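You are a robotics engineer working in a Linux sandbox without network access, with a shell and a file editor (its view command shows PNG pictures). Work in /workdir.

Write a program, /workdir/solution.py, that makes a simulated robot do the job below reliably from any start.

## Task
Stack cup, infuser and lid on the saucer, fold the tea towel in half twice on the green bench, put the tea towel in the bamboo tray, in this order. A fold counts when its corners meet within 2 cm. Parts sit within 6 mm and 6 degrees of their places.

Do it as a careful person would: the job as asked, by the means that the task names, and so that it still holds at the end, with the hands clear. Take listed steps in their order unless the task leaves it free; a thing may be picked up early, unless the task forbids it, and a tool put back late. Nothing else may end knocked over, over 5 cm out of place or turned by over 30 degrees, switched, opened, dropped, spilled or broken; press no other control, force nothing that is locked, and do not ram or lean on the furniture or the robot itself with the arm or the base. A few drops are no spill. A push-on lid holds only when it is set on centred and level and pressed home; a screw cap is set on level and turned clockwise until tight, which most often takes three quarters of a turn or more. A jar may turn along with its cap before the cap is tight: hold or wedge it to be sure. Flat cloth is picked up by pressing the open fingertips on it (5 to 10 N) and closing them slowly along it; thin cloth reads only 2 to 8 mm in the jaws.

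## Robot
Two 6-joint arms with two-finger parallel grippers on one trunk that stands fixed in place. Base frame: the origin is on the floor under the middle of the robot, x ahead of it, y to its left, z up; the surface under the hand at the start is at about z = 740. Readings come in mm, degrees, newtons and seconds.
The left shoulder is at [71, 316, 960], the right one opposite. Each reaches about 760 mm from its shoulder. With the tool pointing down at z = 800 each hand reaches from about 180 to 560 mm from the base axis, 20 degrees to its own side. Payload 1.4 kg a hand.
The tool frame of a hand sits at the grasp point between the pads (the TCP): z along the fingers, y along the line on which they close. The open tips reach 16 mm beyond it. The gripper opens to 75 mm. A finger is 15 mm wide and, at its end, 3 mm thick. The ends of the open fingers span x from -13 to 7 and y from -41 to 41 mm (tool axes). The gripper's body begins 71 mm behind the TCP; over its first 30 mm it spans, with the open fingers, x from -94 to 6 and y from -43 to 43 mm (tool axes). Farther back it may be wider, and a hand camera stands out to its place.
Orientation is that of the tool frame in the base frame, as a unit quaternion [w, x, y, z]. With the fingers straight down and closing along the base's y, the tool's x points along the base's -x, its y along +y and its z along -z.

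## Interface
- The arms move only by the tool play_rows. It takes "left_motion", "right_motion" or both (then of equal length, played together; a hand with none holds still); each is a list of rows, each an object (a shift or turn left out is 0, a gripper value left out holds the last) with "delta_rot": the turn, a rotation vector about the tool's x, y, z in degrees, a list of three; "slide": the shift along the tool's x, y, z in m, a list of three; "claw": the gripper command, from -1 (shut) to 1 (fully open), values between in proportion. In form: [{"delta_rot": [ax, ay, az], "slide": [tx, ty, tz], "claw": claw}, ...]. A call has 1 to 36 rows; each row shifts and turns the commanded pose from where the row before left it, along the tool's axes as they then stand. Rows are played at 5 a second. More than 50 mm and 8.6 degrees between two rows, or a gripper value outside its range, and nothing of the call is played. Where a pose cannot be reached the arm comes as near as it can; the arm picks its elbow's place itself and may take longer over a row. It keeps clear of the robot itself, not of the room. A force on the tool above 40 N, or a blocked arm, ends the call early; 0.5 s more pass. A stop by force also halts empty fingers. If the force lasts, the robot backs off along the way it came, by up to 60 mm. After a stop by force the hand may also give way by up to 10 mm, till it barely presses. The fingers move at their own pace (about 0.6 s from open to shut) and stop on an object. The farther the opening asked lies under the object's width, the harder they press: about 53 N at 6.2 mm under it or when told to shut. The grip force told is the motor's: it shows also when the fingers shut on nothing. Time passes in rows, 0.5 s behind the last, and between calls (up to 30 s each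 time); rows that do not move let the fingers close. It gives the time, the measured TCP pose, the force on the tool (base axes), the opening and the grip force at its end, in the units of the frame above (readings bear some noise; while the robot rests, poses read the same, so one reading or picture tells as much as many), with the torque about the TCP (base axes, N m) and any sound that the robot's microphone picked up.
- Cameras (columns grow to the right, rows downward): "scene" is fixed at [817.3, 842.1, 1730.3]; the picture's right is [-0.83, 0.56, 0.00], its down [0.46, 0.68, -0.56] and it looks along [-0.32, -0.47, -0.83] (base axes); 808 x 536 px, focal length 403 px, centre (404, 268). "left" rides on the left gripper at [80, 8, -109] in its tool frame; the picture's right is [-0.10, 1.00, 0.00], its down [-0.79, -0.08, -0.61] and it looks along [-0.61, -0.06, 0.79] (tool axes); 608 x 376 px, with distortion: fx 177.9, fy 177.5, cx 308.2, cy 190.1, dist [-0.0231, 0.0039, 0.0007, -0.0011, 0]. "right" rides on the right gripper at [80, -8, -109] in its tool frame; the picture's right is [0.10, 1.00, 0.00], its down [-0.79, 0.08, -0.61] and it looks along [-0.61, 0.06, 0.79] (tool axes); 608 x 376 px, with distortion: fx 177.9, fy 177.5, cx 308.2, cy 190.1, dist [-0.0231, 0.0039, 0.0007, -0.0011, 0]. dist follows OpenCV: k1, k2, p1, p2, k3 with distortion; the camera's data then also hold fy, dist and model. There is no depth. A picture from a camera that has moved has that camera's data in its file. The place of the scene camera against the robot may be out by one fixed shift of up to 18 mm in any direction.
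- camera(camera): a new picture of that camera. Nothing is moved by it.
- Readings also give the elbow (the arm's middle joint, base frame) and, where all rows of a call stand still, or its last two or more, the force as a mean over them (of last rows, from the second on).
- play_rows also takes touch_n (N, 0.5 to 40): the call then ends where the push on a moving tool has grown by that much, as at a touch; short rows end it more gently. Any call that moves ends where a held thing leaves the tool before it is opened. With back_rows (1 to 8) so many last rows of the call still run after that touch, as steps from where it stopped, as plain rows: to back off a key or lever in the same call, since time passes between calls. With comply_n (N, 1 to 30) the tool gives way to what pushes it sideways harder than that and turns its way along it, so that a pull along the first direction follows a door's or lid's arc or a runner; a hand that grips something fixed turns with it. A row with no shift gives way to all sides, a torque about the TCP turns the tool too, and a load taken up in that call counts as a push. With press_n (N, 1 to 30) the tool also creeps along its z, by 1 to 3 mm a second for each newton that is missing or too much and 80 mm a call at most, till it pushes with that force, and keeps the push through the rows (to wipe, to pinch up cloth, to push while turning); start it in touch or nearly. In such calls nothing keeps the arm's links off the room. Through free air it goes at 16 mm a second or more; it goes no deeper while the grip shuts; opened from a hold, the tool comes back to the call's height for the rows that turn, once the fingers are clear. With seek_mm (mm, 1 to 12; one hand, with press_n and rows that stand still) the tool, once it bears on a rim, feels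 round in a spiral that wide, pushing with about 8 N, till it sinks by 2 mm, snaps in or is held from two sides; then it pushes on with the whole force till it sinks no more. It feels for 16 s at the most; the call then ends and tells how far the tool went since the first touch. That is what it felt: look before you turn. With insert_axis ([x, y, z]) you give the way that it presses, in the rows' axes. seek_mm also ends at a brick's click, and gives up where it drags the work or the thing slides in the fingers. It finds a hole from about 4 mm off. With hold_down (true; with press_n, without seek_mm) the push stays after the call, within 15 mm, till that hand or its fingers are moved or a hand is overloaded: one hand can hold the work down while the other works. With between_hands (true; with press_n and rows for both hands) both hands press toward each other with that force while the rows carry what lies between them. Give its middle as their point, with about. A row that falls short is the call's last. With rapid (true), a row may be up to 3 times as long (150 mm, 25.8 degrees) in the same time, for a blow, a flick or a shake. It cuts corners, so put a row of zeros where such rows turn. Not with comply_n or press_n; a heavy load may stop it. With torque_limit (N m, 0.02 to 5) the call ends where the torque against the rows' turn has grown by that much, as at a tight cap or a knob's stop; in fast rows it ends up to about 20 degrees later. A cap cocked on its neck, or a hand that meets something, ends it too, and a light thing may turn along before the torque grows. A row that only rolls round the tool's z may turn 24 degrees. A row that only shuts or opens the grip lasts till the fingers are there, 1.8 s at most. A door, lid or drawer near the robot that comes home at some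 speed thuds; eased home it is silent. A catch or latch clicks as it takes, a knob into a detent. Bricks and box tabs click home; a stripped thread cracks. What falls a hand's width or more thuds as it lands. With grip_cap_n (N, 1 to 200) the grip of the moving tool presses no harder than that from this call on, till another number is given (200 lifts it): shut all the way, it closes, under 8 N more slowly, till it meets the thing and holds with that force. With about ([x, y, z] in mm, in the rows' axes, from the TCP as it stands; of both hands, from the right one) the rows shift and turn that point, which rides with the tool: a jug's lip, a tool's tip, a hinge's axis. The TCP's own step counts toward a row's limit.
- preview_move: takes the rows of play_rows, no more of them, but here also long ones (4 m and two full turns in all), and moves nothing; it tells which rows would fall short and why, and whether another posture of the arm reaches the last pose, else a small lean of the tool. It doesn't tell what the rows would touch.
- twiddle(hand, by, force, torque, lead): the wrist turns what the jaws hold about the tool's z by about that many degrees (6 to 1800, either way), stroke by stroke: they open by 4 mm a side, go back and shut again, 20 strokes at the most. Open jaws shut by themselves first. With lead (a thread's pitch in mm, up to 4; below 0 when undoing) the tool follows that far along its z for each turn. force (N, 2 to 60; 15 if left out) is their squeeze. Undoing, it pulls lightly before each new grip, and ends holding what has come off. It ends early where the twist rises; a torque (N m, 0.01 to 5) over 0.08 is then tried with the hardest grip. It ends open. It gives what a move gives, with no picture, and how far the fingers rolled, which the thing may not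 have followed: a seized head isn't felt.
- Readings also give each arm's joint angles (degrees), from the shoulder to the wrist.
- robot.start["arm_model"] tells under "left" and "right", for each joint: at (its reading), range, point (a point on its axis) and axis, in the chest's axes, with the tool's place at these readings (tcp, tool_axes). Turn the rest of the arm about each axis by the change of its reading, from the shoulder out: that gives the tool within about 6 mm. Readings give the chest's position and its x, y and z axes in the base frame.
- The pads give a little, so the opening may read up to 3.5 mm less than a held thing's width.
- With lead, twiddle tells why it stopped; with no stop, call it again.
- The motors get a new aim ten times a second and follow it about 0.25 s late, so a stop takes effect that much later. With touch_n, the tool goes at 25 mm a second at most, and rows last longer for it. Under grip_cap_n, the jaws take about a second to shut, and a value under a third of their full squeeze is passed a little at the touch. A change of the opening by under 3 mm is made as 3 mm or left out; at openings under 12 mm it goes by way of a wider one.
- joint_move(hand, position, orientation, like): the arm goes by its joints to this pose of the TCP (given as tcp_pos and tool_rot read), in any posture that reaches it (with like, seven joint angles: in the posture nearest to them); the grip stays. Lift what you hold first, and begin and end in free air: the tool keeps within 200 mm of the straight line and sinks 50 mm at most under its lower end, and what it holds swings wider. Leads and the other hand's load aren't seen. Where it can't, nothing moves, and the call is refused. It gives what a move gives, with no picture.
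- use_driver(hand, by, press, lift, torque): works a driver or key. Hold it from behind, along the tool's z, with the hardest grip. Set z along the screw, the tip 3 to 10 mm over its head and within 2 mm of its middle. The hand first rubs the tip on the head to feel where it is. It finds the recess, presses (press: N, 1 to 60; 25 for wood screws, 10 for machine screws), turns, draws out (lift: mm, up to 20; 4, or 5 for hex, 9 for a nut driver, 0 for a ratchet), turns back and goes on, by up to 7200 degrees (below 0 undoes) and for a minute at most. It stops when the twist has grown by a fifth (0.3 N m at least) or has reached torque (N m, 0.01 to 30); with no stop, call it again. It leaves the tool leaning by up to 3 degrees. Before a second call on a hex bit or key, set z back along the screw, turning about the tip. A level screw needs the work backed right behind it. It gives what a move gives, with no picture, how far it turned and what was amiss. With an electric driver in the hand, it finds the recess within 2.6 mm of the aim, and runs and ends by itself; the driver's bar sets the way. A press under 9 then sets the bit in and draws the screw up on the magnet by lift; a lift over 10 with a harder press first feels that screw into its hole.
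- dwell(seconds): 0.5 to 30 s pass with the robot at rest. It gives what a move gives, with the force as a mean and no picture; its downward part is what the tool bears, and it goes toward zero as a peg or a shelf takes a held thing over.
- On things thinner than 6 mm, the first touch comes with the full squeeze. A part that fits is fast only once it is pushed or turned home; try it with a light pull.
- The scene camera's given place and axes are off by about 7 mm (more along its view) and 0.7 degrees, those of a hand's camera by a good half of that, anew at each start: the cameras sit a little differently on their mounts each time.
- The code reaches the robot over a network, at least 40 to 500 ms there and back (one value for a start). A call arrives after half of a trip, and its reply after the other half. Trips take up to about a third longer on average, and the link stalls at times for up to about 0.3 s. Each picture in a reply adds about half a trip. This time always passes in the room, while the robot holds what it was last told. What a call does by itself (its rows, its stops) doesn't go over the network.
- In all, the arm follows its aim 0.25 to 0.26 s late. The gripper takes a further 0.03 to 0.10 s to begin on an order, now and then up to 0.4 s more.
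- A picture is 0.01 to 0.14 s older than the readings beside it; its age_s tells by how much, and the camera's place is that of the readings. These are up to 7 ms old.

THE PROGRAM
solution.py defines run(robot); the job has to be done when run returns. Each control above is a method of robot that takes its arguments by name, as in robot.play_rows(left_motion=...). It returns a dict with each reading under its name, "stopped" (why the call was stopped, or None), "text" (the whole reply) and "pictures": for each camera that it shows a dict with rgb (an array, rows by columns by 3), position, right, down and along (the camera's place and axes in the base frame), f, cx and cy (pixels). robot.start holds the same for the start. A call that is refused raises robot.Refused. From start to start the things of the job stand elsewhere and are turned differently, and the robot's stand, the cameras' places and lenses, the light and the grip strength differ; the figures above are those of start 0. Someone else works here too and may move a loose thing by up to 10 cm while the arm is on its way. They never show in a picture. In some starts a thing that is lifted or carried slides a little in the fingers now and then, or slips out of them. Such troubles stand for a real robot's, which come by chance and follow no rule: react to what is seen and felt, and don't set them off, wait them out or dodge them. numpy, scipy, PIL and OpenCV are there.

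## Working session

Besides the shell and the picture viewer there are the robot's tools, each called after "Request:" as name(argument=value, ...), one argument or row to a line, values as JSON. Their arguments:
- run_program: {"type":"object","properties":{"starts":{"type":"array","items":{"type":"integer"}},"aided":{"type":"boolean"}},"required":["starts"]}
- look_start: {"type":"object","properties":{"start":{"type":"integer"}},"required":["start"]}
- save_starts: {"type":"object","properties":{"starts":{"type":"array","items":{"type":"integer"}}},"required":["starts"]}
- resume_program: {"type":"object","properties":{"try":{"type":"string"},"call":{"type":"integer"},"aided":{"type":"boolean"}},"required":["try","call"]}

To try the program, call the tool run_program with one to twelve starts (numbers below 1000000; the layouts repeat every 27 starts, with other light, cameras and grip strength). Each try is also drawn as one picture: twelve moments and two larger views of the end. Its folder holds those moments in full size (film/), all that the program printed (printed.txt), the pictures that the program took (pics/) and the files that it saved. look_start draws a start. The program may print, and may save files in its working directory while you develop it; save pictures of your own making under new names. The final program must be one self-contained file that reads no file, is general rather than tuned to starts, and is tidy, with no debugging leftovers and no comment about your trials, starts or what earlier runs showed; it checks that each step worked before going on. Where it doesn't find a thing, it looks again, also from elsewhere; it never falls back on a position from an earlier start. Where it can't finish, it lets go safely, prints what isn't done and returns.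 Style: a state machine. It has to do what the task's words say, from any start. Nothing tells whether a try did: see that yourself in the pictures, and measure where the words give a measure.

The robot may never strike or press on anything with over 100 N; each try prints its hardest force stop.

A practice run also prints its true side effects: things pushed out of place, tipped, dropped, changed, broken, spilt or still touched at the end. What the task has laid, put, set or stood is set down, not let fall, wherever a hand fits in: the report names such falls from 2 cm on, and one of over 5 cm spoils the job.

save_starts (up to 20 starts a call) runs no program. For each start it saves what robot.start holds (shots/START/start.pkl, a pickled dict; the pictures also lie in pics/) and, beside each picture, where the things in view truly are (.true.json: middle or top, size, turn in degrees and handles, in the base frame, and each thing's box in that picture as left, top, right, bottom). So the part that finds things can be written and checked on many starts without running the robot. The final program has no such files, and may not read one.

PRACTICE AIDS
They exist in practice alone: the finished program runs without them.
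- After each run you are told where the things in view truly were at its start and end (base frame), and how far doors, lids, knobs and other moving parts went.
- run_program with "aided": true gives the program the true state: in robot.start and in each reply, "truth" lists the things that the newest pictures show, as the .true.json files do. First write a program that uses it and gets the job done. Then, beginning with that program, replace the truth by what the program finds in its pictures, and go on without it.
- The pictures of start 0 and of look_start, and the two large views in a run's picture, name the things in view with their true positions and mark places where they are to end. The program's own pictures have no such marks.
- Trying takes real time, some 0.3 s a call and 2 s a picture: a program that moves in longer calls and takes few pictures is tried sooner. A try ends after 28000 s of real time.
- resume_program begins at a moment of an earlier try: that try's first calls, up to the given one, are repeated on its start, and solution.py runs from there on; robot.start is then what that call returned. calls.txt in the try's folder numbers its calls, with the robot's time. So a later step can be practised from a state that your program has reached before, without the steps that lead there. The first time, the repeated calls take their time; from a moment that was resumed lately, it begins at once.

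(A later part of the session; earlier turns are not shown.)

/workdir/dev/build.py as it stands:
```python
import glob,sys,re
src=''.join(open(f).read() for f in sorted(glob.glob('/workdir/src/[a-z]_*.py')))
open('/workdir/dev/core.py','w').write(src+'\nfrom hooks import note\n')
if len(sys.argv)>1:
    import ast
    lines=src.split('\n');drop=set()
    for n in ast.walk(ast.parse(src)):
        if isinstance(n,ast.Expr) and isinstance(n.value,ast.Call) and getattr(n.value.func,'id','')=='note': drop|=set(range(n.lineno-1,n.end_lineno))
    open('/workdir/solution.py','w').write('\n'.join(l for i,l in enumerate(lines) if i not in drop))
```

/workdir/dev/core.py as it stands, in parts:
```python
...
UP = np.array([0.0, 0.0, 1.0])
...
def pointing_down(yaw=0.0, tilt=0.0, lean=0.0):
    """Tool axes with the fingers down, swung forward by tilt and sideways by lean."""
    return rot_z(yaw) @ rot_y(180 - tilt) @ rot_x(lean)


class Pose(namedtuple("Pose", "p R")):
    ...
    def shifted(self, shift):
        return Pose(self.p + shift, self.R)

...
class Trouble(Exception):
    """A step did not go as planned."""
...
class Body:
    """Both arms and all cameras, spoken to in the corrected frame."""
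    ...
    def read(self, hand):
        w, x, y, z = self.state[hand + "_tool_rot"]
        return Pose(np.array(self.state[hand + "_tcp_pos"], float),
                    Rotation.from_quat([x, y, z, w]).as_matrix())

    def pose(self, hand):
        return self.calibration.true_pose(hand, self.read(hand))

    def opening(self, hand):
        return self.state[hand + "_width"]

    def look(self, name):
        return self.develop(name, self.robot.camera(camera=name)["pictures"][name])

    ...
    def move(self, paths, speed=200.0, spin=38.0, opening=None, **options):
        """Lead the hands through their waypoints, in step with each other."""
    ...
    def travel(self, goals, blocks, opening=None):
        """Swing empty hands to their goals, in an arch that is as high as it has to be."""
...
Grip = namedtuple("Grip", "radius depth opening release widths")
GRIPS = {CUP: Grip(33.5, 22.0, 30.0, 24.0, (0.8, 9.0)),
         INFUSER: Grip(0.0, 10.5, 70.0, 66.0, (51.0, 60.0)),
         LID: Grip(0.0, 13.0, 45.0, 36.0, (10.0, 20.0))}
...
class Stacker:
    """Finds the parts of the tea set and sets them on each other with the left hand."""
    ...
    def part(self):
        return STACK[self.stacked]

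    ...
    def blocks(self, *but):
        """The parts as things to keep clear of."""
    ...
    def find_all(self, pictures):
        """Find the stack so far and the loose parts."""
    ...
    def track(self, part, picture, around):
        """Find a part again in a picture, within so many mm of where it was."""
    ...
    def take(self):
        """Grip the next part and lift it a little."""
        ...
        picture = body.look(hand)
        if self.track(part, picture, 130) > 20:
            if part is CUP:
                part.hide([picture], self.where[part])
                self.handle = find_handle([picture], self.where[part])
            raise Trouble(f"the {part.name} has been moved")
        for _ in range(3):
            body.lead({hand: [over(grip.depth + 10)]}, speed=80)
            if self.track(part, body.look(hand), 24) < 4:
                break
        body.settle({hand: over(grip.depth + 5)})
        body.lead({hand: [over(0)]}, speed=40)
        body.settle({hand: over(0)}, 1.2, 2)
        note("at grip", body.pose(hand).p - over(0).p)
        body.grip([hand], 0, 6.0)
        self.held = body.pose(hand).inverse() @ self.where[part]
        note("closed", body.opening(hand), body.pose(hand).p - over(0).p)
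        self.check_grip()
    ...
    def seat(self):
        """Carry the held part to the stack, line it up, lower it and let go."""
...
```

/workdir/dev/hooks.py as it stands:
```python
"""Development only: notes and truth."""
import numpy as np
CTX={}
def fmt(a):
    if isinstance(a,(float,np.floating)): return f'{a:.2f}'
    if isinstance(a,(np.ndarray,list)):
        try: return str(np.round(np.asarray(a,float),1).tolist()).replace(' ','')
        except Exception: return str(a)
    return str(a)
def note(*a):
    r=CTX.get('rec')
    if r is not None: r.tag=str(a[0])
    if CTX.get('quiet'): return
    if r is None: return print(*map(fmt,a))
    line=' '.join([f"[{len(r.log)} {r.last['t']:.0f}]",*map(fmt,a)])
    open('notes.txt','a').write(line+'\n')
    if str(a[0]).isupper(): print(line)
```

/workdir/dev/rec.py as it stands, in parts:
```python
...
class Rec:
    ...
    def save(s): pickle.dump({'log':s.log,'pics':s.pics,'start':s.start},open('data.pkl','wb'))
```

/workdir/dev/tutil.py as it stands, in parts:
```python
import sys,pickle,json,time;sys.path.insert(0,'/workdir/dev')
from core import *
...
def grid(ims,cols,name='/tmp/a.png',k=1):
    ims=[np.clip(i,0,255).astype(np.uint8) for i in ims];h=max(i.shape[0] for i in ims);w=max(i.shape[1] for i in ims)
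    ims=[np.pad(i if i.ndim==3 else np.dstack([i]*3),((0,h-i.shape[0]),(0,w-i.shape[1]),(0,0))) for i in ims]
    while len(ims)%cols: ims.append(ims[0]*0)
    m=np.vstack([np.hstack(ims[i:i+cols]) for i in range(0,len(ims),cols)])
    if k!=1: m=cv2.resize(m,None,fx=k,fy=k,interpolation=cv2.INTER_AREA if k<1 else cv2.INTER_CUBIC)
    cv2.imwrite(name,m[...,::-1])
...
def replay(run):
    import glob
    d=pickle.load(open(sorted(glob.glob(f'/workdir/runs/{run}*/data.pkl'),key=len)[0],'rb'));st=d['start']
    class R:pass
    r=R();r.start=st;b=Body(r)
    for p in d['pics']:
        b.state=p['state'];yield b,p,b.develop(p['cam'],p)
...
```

Request:
run_program(
  starts=[2,10],
  aided=true,
)

```text
start 2: the program ran to its end; ended at 76 s after 94 calls; force stops 0; side effects: none; picture: runs/041_start2/film.png
truly, at the start (base frame, mm): saucer middle [454.0, 390.0, 748.0], turned -82.0 degrees; infuser cup middle [258.0, 361.0, 776.0], turned -133.0 degrees; steel infuser middle [590.0, 336.0, 769.0], turned 100.0 degrees; cup lid middle [391.0, 543.0, 755.0], turned -126.0 degrees; tea towel middle [424.0, 60.0, 741.0], its own corners [[269.0, -166.0, 741.0], [579.0, -169.0, 741.0], [582.0, 288.0, 741.0], [268.0, 288.0, 743.0]], 98% lying open; green bench top [545.0, 50.0, 740.0], turned -90.0 degrees; linen tray top [395.0, -320.0, 745.0], turned -90.0 degrees; bamboo tray middle [395.0, -320.0, 755.0], turned -90.0 degrees
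truly, at the end (base frame, mm): saucer middle [454.0, 390.0, 748.0], turned -82.0 degrees; infuser cup middle [438.0, 386.0, 781.0], turned -156.0 degrees; steel infuser middle [449.0, 393.0, 802.0], turned 109.0 degrees; cup lid middle [448.0, 394.0, 840.0], turned -158.0 degrees; tea towel middle [424.0, 60.0, 741.0], its own corners [[269.0, -166.0, 741.0], [579.0, -169.0, 741.0], [582.0, 288.0, 741.0], [268.0, 288.0, 743.0]], 98% lying open; green bench top [545.0, 50.0, 740.0], turned -90.0 degrees; linen tray top [395.0, -320.0, 745.0], turned -90.0 degrees; bamboo tray middle [395.0, -320.0, 755.0], turned -90.0 degrees
[64 54] TROUBLE the lid is not where it was
[68 55] TROUBLE the lid has been moved

start 10: the program ran to its end; ended at 49 s after 46 calls; force stops 0; side effects: infuser is still touched; picture: runs/041_start10/film.png
truly, at the start (base frame, mm): saucer middle [479.0, 338.0, 748.0], turned -84.0 degrees; infuser cup middle [338.0, 399.0, 776.0], turned -90.0 degrees; steel infuser middle [713.0, 211.0, 769.0], turned -85.0 degrees; cup lid middle [514.0, 471.0, 755.0], turned -59.0 degrees; tea towel middle [443.0, 15.0, 741.0], its own corners [[304.0, -222.0, 741.0], [614.0, -203.0, 741.0], [584.0, 254.0, 741.0], [271.0, 232.0, 743.0]], 99% lying open; green bench top [595.0, 0.0, 740.0], turned -90.0 degrees; linen tray top [445.0, -370.0, 745.0], turned -90.0 degrees; bamboo tray middle [445.0, -370.0, 755.0], turned -90.0 degrees
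truly, at the end (base frame, mm): saucer middle [479.0, 338.0, 748.0], turned -84.0 degrees; infuser cup middle [474.0, 325.0, 781.0], turned -111.0 degrees; steel infuser middle [314.0, 299.0, 926.0], turned -85.0 degrees; cup lid middle [514.0, 471.0, 755.0], turned -59.0 degrees; tea towel middle [443.0, 15.0, 741.0], its own corners [[304.0, -222.0, 741.0], [614.0, -203.0, 741.0], [584.0, 254.0, 741.0], [271.0, 232.0, 743.0]], 99% lying open; green bench top [595.0, 0.0, 740.0], turned -90.0 degrees; linen tray top [445.0, -370.0, 745.0], turned -90.0 degrees; bamboo tray middle [445.0, -370.0, 755.0], turned -90.0 degrees
[42 45] TROUBLE the infuser is not in the grip
```

```bash
cd /workdir; for d in runs/041*; do sed -n '/seated/,$p' $d/notes.txt; done
```

```text
[31 32] seated 0.62 [0.1,0.2,2.1] 0.84
[32 32] grip infuser (51, 0, 0) 30.60
[35 35] track infuser 0.79 0.79 [3.1,1.6,1.3]
[37 37] track infuser 0.41 0.37 [-0.3,-0.0,0.1]
[41 41] at grip [0.6,-0.2,0.1]
[42 45] closed 63.30 [0.0,0.1,-0.1]
[42 45] TROUBLE the infuser is not in the grip
[34 28] seated 0.51 [-2.0,0.8,2.4] 1.74
[35 28] grip infuser (24, 0, 0) 14.40
[38 30] track infuser 0.80 0.97 [0.4,0.7,1.7]
[40 31] track infuser 0.79 0.95 [-0.1,-1.3,-0.1]
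[42 33] at grip [0.4,0.1,0.4]
[43 36] closed 57.20 [0.7,0.4,0.2]
[45 38] held infuser 0.79 [0.8,0.5,-0.2,0.4,0.5,0.0]
[46 38] carry 45 0.05
[48 40] held infuser 0.68 [1.0,0.3,-0.3,0.8,-2.2,-0.0]
[48 40] base cup 0.42 [-3.0,0.4,0.1]
[52 43] held infuser 0.75 [0.1,0.4,-0.0,0.3,-0.2,-0.0]
[52 43] base cup 0.25 [-0.4,-0.1,0.1]
[52 43] off [0.5,0.7,1.0]
[53 45] down [-0.5,0.1,25.8] [0.6,0.4,0.3]
[54 46] down [0.5,0.4,-3.3] [-1.7,0.9,4.3]
[55 46] held infuser 0.75 [0.2,-0.3,0.4,-0.8,1.3,-0.0]
[58 50] seated 0.99 [0.1,0.9,-1.2] 1.05
[59 50] grip lid (0, 0, 0) 0.00
[62 52] track lid 0.86 1.00 [0.8,-1.3,2.5]
[64 54] track lid 0.02 0.00 [20.0,-16.0,0.0]
[64 54] TROUBLE the lid is not where it was
[65 54] grip lid (0, 0, 0) 0.00
[68 55] track lid 0.86 1.00 [-79.8,44.4,0.9]
[68 55] TROUBLE the lid has been moved
[69 55] grip lid (0, 0, 0) 0.00
[72 57] track lid 0.86 1.00 [0.4,-0.3,-0.0]
[74 58] track lid 0.85 0.93 [-0.4,0.1,-0.6]
[76 60] at grip [0.1,0.4,0.7]
[77 63] closed 16.60 [-0.1,0.5,0.2]
[79 64] held lid 0.94 [-0.0,0.4,-0.1,-0.5,-0.7,0.0]
[80 64] carry 25 0.12
[82 67] held lid 0.70 [-0.2,-0.2,0.1,0.2,-0.0,0.0]
[82 67] base infuser 0.88 [-0.3,1.8,0.3]
[84 68] held lid 0.81 [0.1,0.0,0.3,-0.3,0.6,-0.0]
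[84 68] base infuser 0.84 [0.8,0.3,0.2]
[84 68] off [0.8,0.0,-0.5]
[85 69] down [-0.3,-0.4,2.0] [3.7,1.4,-0.5]
[86 70] down [-0.0,-0.3,-3.1] [4.1,0.7,1.6]
[87 70] held lid 0.85 [0.3,0.2,-0.5,-0.7,0.1,-0.0]
[90 74] seated 0.76 [-1.6,-0.1,-1.5] 1.44
```

```bash
cd /workdir; cat > /tmp/vc.py <<'E'
# vc RUN calls cols [k]: crops of hand pictures by call number
import sys,glob;sys.path.insert(0,'/workdir/dev')
from tutil import *
ims=[];k=float(sys.argv[4]) if len(sys.argv)>4 else 1.5
for run,calls in zip(sys.argv[1].split(','),sys.argv[2].split('/')):
    d=pickle.load(open(sorted(glob.glob(f'/workdir/runs/{run}*/data.pkl'),key=len)[0],'rb'))
    for c in calls.split(','):
        p=min(d['pics'],key=lambda p:abs(p['call']-int(c)));im=np.clip(np.array(p['rgb'])*1.25,0,255).astype(np.uint8)
        im=im[::-1,::-1][110:290,200:400] if p['cam']!='scene' else cv2.resize(im,(270,180),interpolation=cv2.INTER_AREA)
        im=cv2.resize(im,None,fx=k,fy=k,interpolation=cv2.INTER_CUBIC);cv2.putText(im,f"{run} {p['call']}",(4,14),0,.5,(255,255,0),1);ims.append(im)
grid(ims,int(sys.argv[3]))
E
python3 /tmp/vc.py 041_start10,041_start2 35,37,45/45,48,52,55,58,82,84,87,90 4 1.7
```

```text
(no output)
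```

View /tmp/a.png

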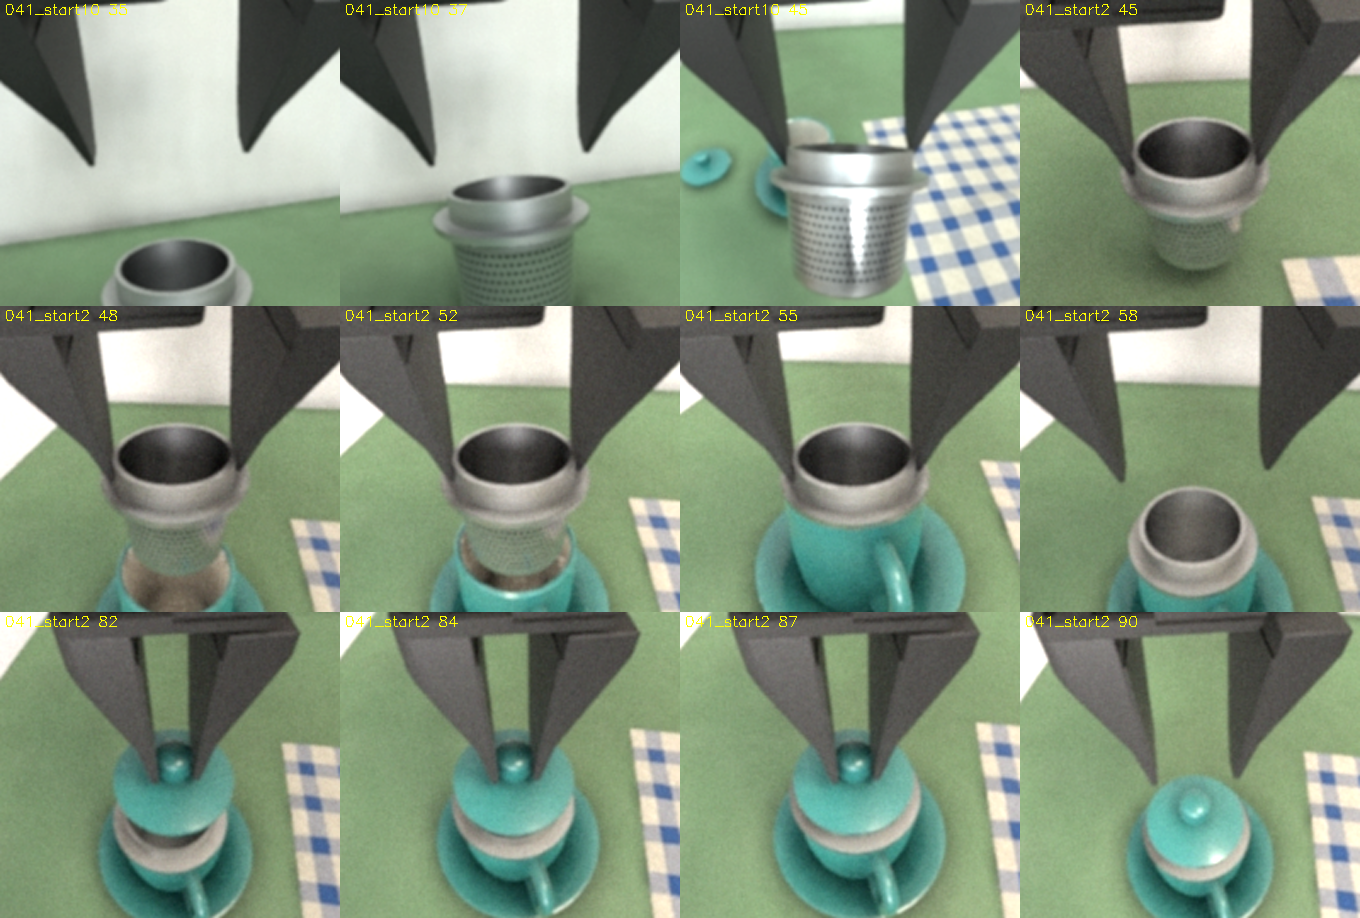

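```bash
cd /workdir
python3 - <<'E'
f='/workdir/src/f_stack.py';s=open(f).read()
s=s.replace("INFUSER: Grip(0.0, 10.5, 70.0, 66.0, (51.0, 60.0))","INFUSER: Grip(0.0, 9.0, 72.0, 69.0, (51.0, 67.0))")
s=s.replace("if self.track(part, body.look(hand), 24) < 4:\n                break","moved = self.track(part, body.look(hand), 130)\n            if moved > 20:\n                raise Trouble(f\"the {part.name} has been moved\")\n            if moved < 4:\n                break")
open(f,'w').write(s)
E
python3 dev/build.py
cat > solution.py <<'E'
import sys;sys.path.insert(0,'/workdir/dev')
from core import *
from rec import Rec
import hooks,traceback
def run(robot):
    r=Rec(robot);hooks.CTX['rec']=r;b=r.body=Body(r);s=Stacker(b)
    def survey():
        pics=[]
        for x,z,tl,yw in((300,980,0,0),(400,950,28,15)):
            b.travel({'left':Pose(np.array([x,300.,z]),pointing_down(yw,tl)),'right':Pose(np.array([x,-300.,z]),pointing_down(-yw,tl))},s.blocks(),75)
            pics+=[b.look('left'),b.look('scene')]
        s.find_all(pics);note('found',[w.p for w in s.where.values()],s.handle)
    try:
        survey();tries=0
        while s.stacked<4 and tries<4:
            try: s.take();s.seat()
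            except Trouble as t:
                note('TROUBLE',t,b.opening('left'));tries+=1;b.look('left');b.look('scene')
                if s.held is not None and b.opening('left')>1: break
                s.held=None;b.move({'left':[b.pose('left').shifted(40*UP)]},opening=45);survey()
        b.move({'left':[b.pose('left').shifted(30*UP)]});b.look('left');b.look('scene')
    except Exception: traceback.print_exc(file=sys.stdout)
    r.save()
E
```

```text
(no output)
```

Request:
run_program(
  starts=[1,3,8,12,17,20,23,26],
  aided=true,
)

```text
start 1: the program ran to its end; ended at 103 s after 86 calls; force stops 0; side effects: none; picture: runs/042_start1/film.png
truly, at the start (base frame, mm): saucer middle [372.0, 409.0, 748.0], turned 120.0 degrees; infuser cup middle [217.0, 299.0, 776.0], turned 70.0 degrees; steel infuser middle [336.0, 251.0, 769.0], turned 128.0 degrees; cup lid middle [661.0, 382.0, 755.0], turned 94.0 degrees; tea towel middle [337.0, -52.0, 741.0], its own corners [[176.0, -274.0, 741.0], [487.0, -285.0, 741.0], [500.0, 172.0, 741.0], [186.0, 180.0, 743.0]], 99% lying open; green bench top [495.0, -50.0, 740.0], turned -90.0 degrees; linen tray top [345.0, -420.0, 745.0], turned -90.0 degrees
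truly, at the end (base frame, mm): saucer middle [372.0, 409.0, 748.0], turned 120.0 degrees; infuser cup middle [379.0, 423.0, 781.0], turned 62.0 degrees; steel infuser middle [369.0, 410.0, 802.0], turned 159.0 degrees; cup lid middle [370.0, 410.0, 840.0], turned 103.0 degrees; tea towel middle [337.0, -52.0, 741.0], its own corners [[176.0, -274.0, 741.0], [487.0, -285.0, 741.0], [500.0, 172.0, 741.0], [186.0, 180.0, 743.0]], 99% lying open; green bench top [495.0, -50.0, 740.0], turned -90.0 degrees; linen tray top [345.0, -420.0, 745.0], turned -90.0 degrees; bamboo tray middle [345.0, -420.0, 755.0], turned -90.0 degrees

start 3: the program ran to its end; ended at 95 s after 104 calls; force stops 0; side effects: none; picture: runs/042_start3/film.png
truly, at the start (base frame, mm): saucer middle [475.0, 334.0, 748.0], turned -93.0 degrees; infuser cup middle [268.0, 405.0, 776.0], turned 66.0 degrees; steel infuser middle [715.0, 350.0, 769.0], turned -149.0 degrees; cup lid middle [452.0, 471.0, 755.0], turned 133.0 degrees; tea towel middle [471.0, 16.0, 741.0], its own corners [[325.0, -216.0, 741.0], [636.0, -207.0, 741.0], [619.0, 250.0, 741.0], [305.0, 238.0, 743.0]], 99% lying open; green bench top [545.0, 0.0, 740.0], turned -90.0 degrees; linen tray top [395.0, -370.0, 745.0], turned -90.0 degrees; bamboo tray middle [395.0, -370.0, 755.0], turned -90.0 degrees
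truly, at the end (base frame, mm): saucer middle [475.0, 334.0, 748.0], turned -93.0 degrees; infuser cup middle [485.0, 343.0, 781.0], turned 46.0 degrees; steel infuser middle [715.0, 350.0, 769.0], turned -149.0 degrees; cup lid middle [452.0, 471.0, 755.0], turned 133.0 degrees; tea towel middle [471.0, 16.0, 741.0], its own corners [[325.0, -216.0, 741.0], [636.0, -207.0, 741.0], [619.0, 250.0, 741.0], [305.0, 238.0, 743.0]], 99% lying open; green bench top [545.0, 0.0, 740.0], turned -90.0 degrees; linen tray top [395.0, -370.0, 745.0], turned -90.0 degrees; bamboo tray middle [395.0, -370.0, 755.0], turned -90.0 degrees
[12 10] TROUBLE the cup has been moved 30.40
[56 55] TROUBLE the infuser is not where it was 71.80
[73 69] TROUBLE the infuser is not where it was 71.80
[90 83] TROUBLE the infuser is not where it was 71.80

start 8: the program ran to its end; ended at 86 s after 94 calls; force stops 0; side effects: none; picture: runs/042_start8/film.png
truly, at the start (base frame, mm): saucer middle [486.0, 256.0, 748.0], turned -90.0 degrees; infuser cup middle [264.0, 371.0, 776.0], turned -104.0 degrees; steel infuser middle [743.0, 234.0, 769.0], turned 163.0 degrees; cup lid middle [476.0, 386.0, 755.0], turned -95.0 degrees; tea towel middle [397.0, -30.0, 741.0], its own corners [[229.0, -247.0, 741.0], [539.0, -268.0, 741.0], [567.0, 189.0, 741.0], [254.0, 207.0, 743.0]], 99% lying open; green bench top [545.0, -50.0, 740.0], turned -90.0 degrees; linen tray top [395.0, -420.0, 745.0], turned -90.0 degrees; bamboo tray middle [395.0, -420.0, 755.0], turned -90.0 degrees
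truly, at the end (base frame, mm): saucer middle [486.0, 256.0, 748.0], turned -90.0 degrees; infuser cup middle [474.0, 248.0, 781.0], turned -148.0 degrees; steel infuser middle [743.0, 234.0, 769.0], turned 163.0 degrees; cup lid middle [476.0, 386.0, 755.0], turned -95.0 degrees; tea towel middle [397.0, -30.0, 741.0], its own corners [[229.0, -247.0, 741.0], [539.0, -268.0, 741.0], [567.0, 189.0, 741.0], [254.0, 207.0, 743.0]], 99% lying open; green bench top [545.0, -50.0, 740.0], turned -90.0 degrees; linen tray top [395.0, -420.0, 745.0], turned -90.0 degrees; bamboo tray middle [395.0, -420.0, 755.0], turned -90.0 degrees
[35 35] TROUBLE the infuser is not where it was 71.60
[50 48] TROUBLE the infuser is not where it was 71.60
[65 61] TROUBLE the infuser is not where it was 71.60
[80 75] TROUBLE the infuser is not where it was 71.60

start 12: the program ran to its end; ended at 53 s after 55 calls; force stops 0; side effects: infuser is still touched; picture: runs/042_start12/film.png
truly, at the start (base frame, mm): saucer middle [291.0, 284.0, 748.0], turned -21.0 degrees; infuser cup middle [503.0, 393.0, 776.0], turned -175.0 degrees; steel infuser middle [667.0, 73.0, 769.0], turned 131.0 degrees; cup lid middle [657.0, 306.0, 755.0], turned 75.0 degrees; tea towel middle [390.0, -107.0, 741.0], its own corners [[239.0, -336.0, 741.0], [549.0, -333.0, 741.0], [543.0, 124.0, 741.0], [229.0, 118.0, 743.0]], 99% lying open; green bench top [545.0, -100.0, 740.0], turned -90.0 degrees; linen tray top [395.0, -470.0, 745.0], turned -90.0 degrees
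truly, at the end (base frame, mm): saucer middle [291.0, 284.0, 748.0], turned -21.0 degrees; infuser cup middle [277.0, 283.0, 781.0], turned -177.0 degrees; steel infuser middle [289.0, 288.0, 899.0], turned 78.0 degrees; cup lid middle [657.0, 306.0, 755.0], turned 75.0 degrees; tea towel middle [390.0, -107.0, 741.0], its own corners [[239.0, -336.0, 741.0], [549.0, -333.0, 741.0], [543.0, 124.0, 741.0], [229.0, 118.0, 743.0]], 99% lying open; green bench top [545.0, -100.0, 740.0], turned -90.0 degrees; linen tray top [395.0, -470.0, 745.0], turned -90.0 degrees; bamboo tray middle [395.0, -470.0, 755.0], turned -90.0 degrees
[50 50] TROUBLE the infuser has shifted in the grip 57.00

start 17: the program ran to its end; ended at 96 s after 90 calls; force stops 0; side effects: none; picture: runs/042_start17/film.png
truly, at the start (base frame, mm): saucer middle [460.0, 343.0, 748.0], turned -80.0 degrees; infuser cup middle [242.0, 377.0, 776.0], turned 62.0 degrees; steel infuser middle [599.0, 383.0, 769.0], turned 141.0 degrees; cup lid middle [731.0, 358.0, 755.0], turned 56.0 degrees; tea towel middle [378.0, -3.0, 741.0], its own corners [[230.0, -234.0, 741.0], [540.0, -228.0, 741.0], [529.0, 230.0, 741.0], [215.0, 221.0, 743.0]], 99% lying open; green bench top [545.0, 0.0, 740.0], turned -90.0 degrees; linen tray top [395.0, -370.0, 745.0], turned -90.0 degrees; bamboo tray middle [395.0, -370.0, 755.0], turned -90.0 degrees
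truly, at the end (base frame, mm): saucer middle [460.0, 343.0, 748.0], turned -80.0 degrees; infuser cup middle [469.0, 354.0, 781.0], turned 49.0 degrees; steel infuser middle [457.0, 342.0, 802.0], turned 138.0 degrees; cup lid middle [456.0, 342.0, 843.0], turned 61.0 degrees; tea towel middle [378.0, -3.0, 741.0], its own corners [[230.0, -234.0, 741.0], [540.0, -228.0, 741.0], [529.0, 230.0, 741.0], [215.0, 221.0, 743.0]], 99% lying open; green bench top [545.0, 0.0, 740.0], turned -90.0 degrees; linen tray top [395.0, -370.0, 745.0], turned -90.0 degrees; bamboo tray middle [395.0, -370.0, 755.0], turned -90.0 degrees

start 20: the program ran to its end; ended at 49 s after 54 calls; force stops 0; side effects: infuser is still touched; picture: runs/042_start20/film.png
truly, at the start (base frame, mm): saucer middle [359.0, 265.0, 748.0], turned -102.0 degrees; infuser cup middle [213.0, 267.0, 776.0], turned 76.0 degrees; steel infuser middle [640.0, 184.0, 769.0], turned 113.0 degrees; cup lid middle [363.0, 417.0, 755.0], turned -109.0 degrees; tea towel middle [378.0, -42.0, 741.0], its own corners [[211.0, -260.0, 741.0], [521.0, -279.0, 741.0], [547.0, 178.0, 741.0], [234.0, 194.0, 743.0]], 99% lying open; green bench top [495.0, -50.0, 740.0], turned -90.0 degrees; linen tray top [345.0, -420.0, 745.0], turned -90.0 degrees; bamboo tray middle [345.0, -420.0, 755.0], turned -90.0 degrees
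truly, at the end (base frame, mm): saucer middle [359.0, 265.0, 748.0], turned -102.0 degrees; infuser cup middle [366.0, 277.0, 781.0], turned 56.0 degrees; steel infuser middle [642.0, 184.0, 797.0], turned 113.0 degrees; cup lid middle [363.0, 417.0, 755.0], turned -109.0 degrees; tea towel middle [378.0, -42.0, 741.0], its own corners [[211.0, -260.0, 741.0], [521.0, -279.0, 741.0], [547.0, 178.0, 741.0], [234.0, 194.0, 743.0]], 99% lying open; green bench top [495.0, -50.0, 740.0], turned -90.0 degrees; linen tray top [345.0, -420.0, 745.0], turned -90.0 degrees; bamboo tray middle [345.0, -420.0, 755.0], turned -90.0 degrees
[49 47] TROUBLE the infuser is not in the grip 69.00

start 23: the program ran to its end; ended at 96 s after 112 calls; force stops 0; side effects: none; picture: runs/042_start23/film.png
truly, at the start (base frame, mm): saucer middle [557.0, 174.0, 748.0], turned -101.0 degrees; infuser cup middle [374.0, 231.0, 776.0], turned -69.0 degrees; steel infuser middle [737.0, 51.0, 769.0], turned -79.0 degrees; cup lid middle [531.0, 325.0, 755.0], turned 115.0 degrees; tea towel middle [510.0, -145.0, 741.0], its own corners [[355.0, -372.0, 741.0], [666.0, -374.0, 741.0], [667.0, 84.0, 741.0], [353.0, 83.0, 743.0]], 100% lying open; green bench top [645.0, -150.0, 740.0], turned -90.0 degrees; linen tray top [495.0, -520.0, 745.0], turned -90.0 degrees; bamboo tray middle [495.0, -520.0, 755.0], turned -90.0 degrees
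truly, at the end (base frame, mm): saucer middle [557.0, 174.0, 748.0], turned -101.0 degrees; infuser cup middle [572.0, 172.0, 781.0], turned -9.0 degrees; steel infuser middle [738.0, 59.0, 769.0], turned -78.0 degrees; cup lid middle [531.0, 325.0, 755.0], turned 115.0 degrees; tea towel middle [510.0, -145.0, 741.0], its own corners [[355.0, -372.0, 741.0], [666.0, -374.0, 741.0], [667.0, 84.0, 741.0], [353.0, 83.0, 743.0]], 100% lying open; green bench top [645.0, -150.0, 740.0], turned -90.0 degrees; linen tray top [495.0, -520.0, 745.0], turned -90.0 degrees; bamboo tray middle [495.0, -520.0, 755.0], turned -90.0 degrees
[47 45] TROUBLE the infuser is not where it was 71.70
[64 59] TROUBLE the infuser is not where it was 71.70
[81 73] TROUBLE the infuser is not where it was 71.70
[98 87] TROUBLE the infuser has been moved 71.70

start 26: the program ran to its end; ended at 90 s after 95 calls; force stops 0; side effects: none; picture: runs/042_start26/film.png
truly, at the start (base frame, mm): saucer middle [366.0, 341.0, 748.0], turned 89.0 degrees; infuser cup middle [212.0, 256.0, 776.0], turned -48.0 degrees; steel infuser middle [593.0, 196.0, 769.0], turned -65.0 degrees; cup lid middle [615.0, 346.0, 755.0], turned 19.0 degrees; tea towel middle [336.0, -110.0, 741.0], its own corners [[178.0, -334.0, 741.0], [488.0, -341.0, 741.0], [497.0, 116.0, 741.0], [183.0, 120.0, 743.0]], 99% lying open; green bench top [495.0, -100.0, 740.0], turned -90.0 degrees; linen tray top [345.0, -470.0, 745.0], turned -90.0 degrees; bamboo tray middle [345.0, -470.0, 755.0], turned -90.0 degrees
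truly, at the end (base frame, mm): saucer middle [366.0, 341.0, 748.0], turned 89.0 degrees; infuser cup middle [381.0, 342.0, 781.0], turned 6.0 degrees; steel infuser middle [367.0, 341.0, 802.0], turned -47.0 degrees; cup lid middle [367.0, 340.0, 840.0], turned 22.0 degrees; tea towel middle [336.0, -110.0, 741.0], its own corners [[178.0, -334.0, 741.0], [488.0, -341.0, 741.0], [497.0, 116.0, 741.0], [183.0, 120.0, 743.0]], 99% lying open; green bench top [495.0, -100.0, 740.0], turned -90.0 degrees; linen tray top [345.0, -470.0, 745.0], turned -90.0 degrees; bamboo tray middle [345.0, -470.0, 755.0], turned -90.0 degrees
```

```bash
cd /workdir
for s in 3 12 20 23; do echo == $s; sed -n '/grip infuser/,/TROUBLE/p' runs/042_start$s/notes.txt | head -8; done; tail -12 runs/042_start17/notes.txt
python3 /tmp/vc.py 042_start3,042_start8,042_start12,042_start20,042_start23,042_start17 56/35/43,47,50/42,50/45,47/80,83,89 4 1.5
```

```text
== 3
[51 50] grip infuser (54, 15, 0) 34.97
[54 54] track infuser 0.57 0.87 [1.6,1.5,1.1]
[56 55] track infuser 0.46 0.00 [126.0,-70.0,0.0]
[56 55] TROUBLE the infuser is not where it was 71.80
[68 62] grip infuser (54, 15, 0) 34.96
[71 67] track infuser 0.58 1.00 [0.3,2.0,0.8]
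[73 69] track infuser 0.47 0.08 [55.2,123.6,-4.5]
[73 69] TROUBLE the infuser is not where it was 71.80
== 12
[34 31] grip infuser (45, 0, 0) 41.36
[37 34] track infuser 0.80 0.95 [2.0,-1.6,0.7]
[39 36] track infuser 0.58 0.58 [-0.1,-0.2,0.6]
[44 40] at grip [0.1,-0.1,-0.3]
[45 44] closed 57.00 [0.7,-0.2,-0.6]
[47 45] held infuser 0.26 [0.2,-0.1,0.1,0.0,0.5,0.0]
[48 45] carry 45 14.48
[50 50] held infuser 0.06 [-0.6,-0.2,-1.0,-2.0,-0.9,0.0]
== 20
[37 33] grip infuser (36, 0, 0) 21.60
[40 36] track infuser 0.80 0.87 [1.5,1.4,0.2]
[42 38] track infuser 0.79 0.87 [-0.1,-0.9,0.2]
[48 44] at grip [-0.0,0.3,-1.6]
[49 47] closed 69.00 [0.8,1.5,-1.0]
[49 47] TROUBLE the infuser is not in the grip 69.00
== 23
[42 40] grip infuser (63, 15, 0) 84.50
[45 44] track infuser 0.41 0.33 [14.9,-0.9,0.8]
[47 45] track infuser 0.41 0.00 [14.0,10.0,0.0]
[47 45] TROUBLE the infuser is not where it was 71.70
[59 53] grip infuser (60, 15, 0) 75.82
[62 58] track infuser 0.47 0.47 [13.1,0.8,0.1]
[64 59] track infuser 0.41 0.14 [-12.9,-11.2,-1.3]
[64 59] TROUBLE the infuser is not where it was 71.70
[73 78] closed 16.50 [1.5,-0.4,2.1]
[75 80] held lid 0.53 [-1.6,-0.7,-5.2,0.4,0.2,-0.0]
[76 80] carry 75 0.08
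[78 85] held lid 0.52 [1.5,-1.2,-0.5,-1.4,-5.4,0.0]
[78 85] base infuser 0.89 [1.5,1.2,-1.0]
[81 87] held lid 0.26 [0.2,-0.1,0.4,0.0,0.5,0.0]
[81 87] base infuser 0.95 [-0.1,-0.5,-0.1]
[81 87] off [-1.1,-1.0,-0.0]
[82 89] down [-1.3,-0.3,4.2] [0.3,0.3,1.2]
[83 90] down [3.2,0.8,-1.4] [-0.7,0.3,3.8]
[84 90] held lid 0.55 [0.1,0.7,-0.4,1.1,-4.1,-0.0]
[87 94] seated 0.62 [0.6,0.7,-0.3] 2.57
```

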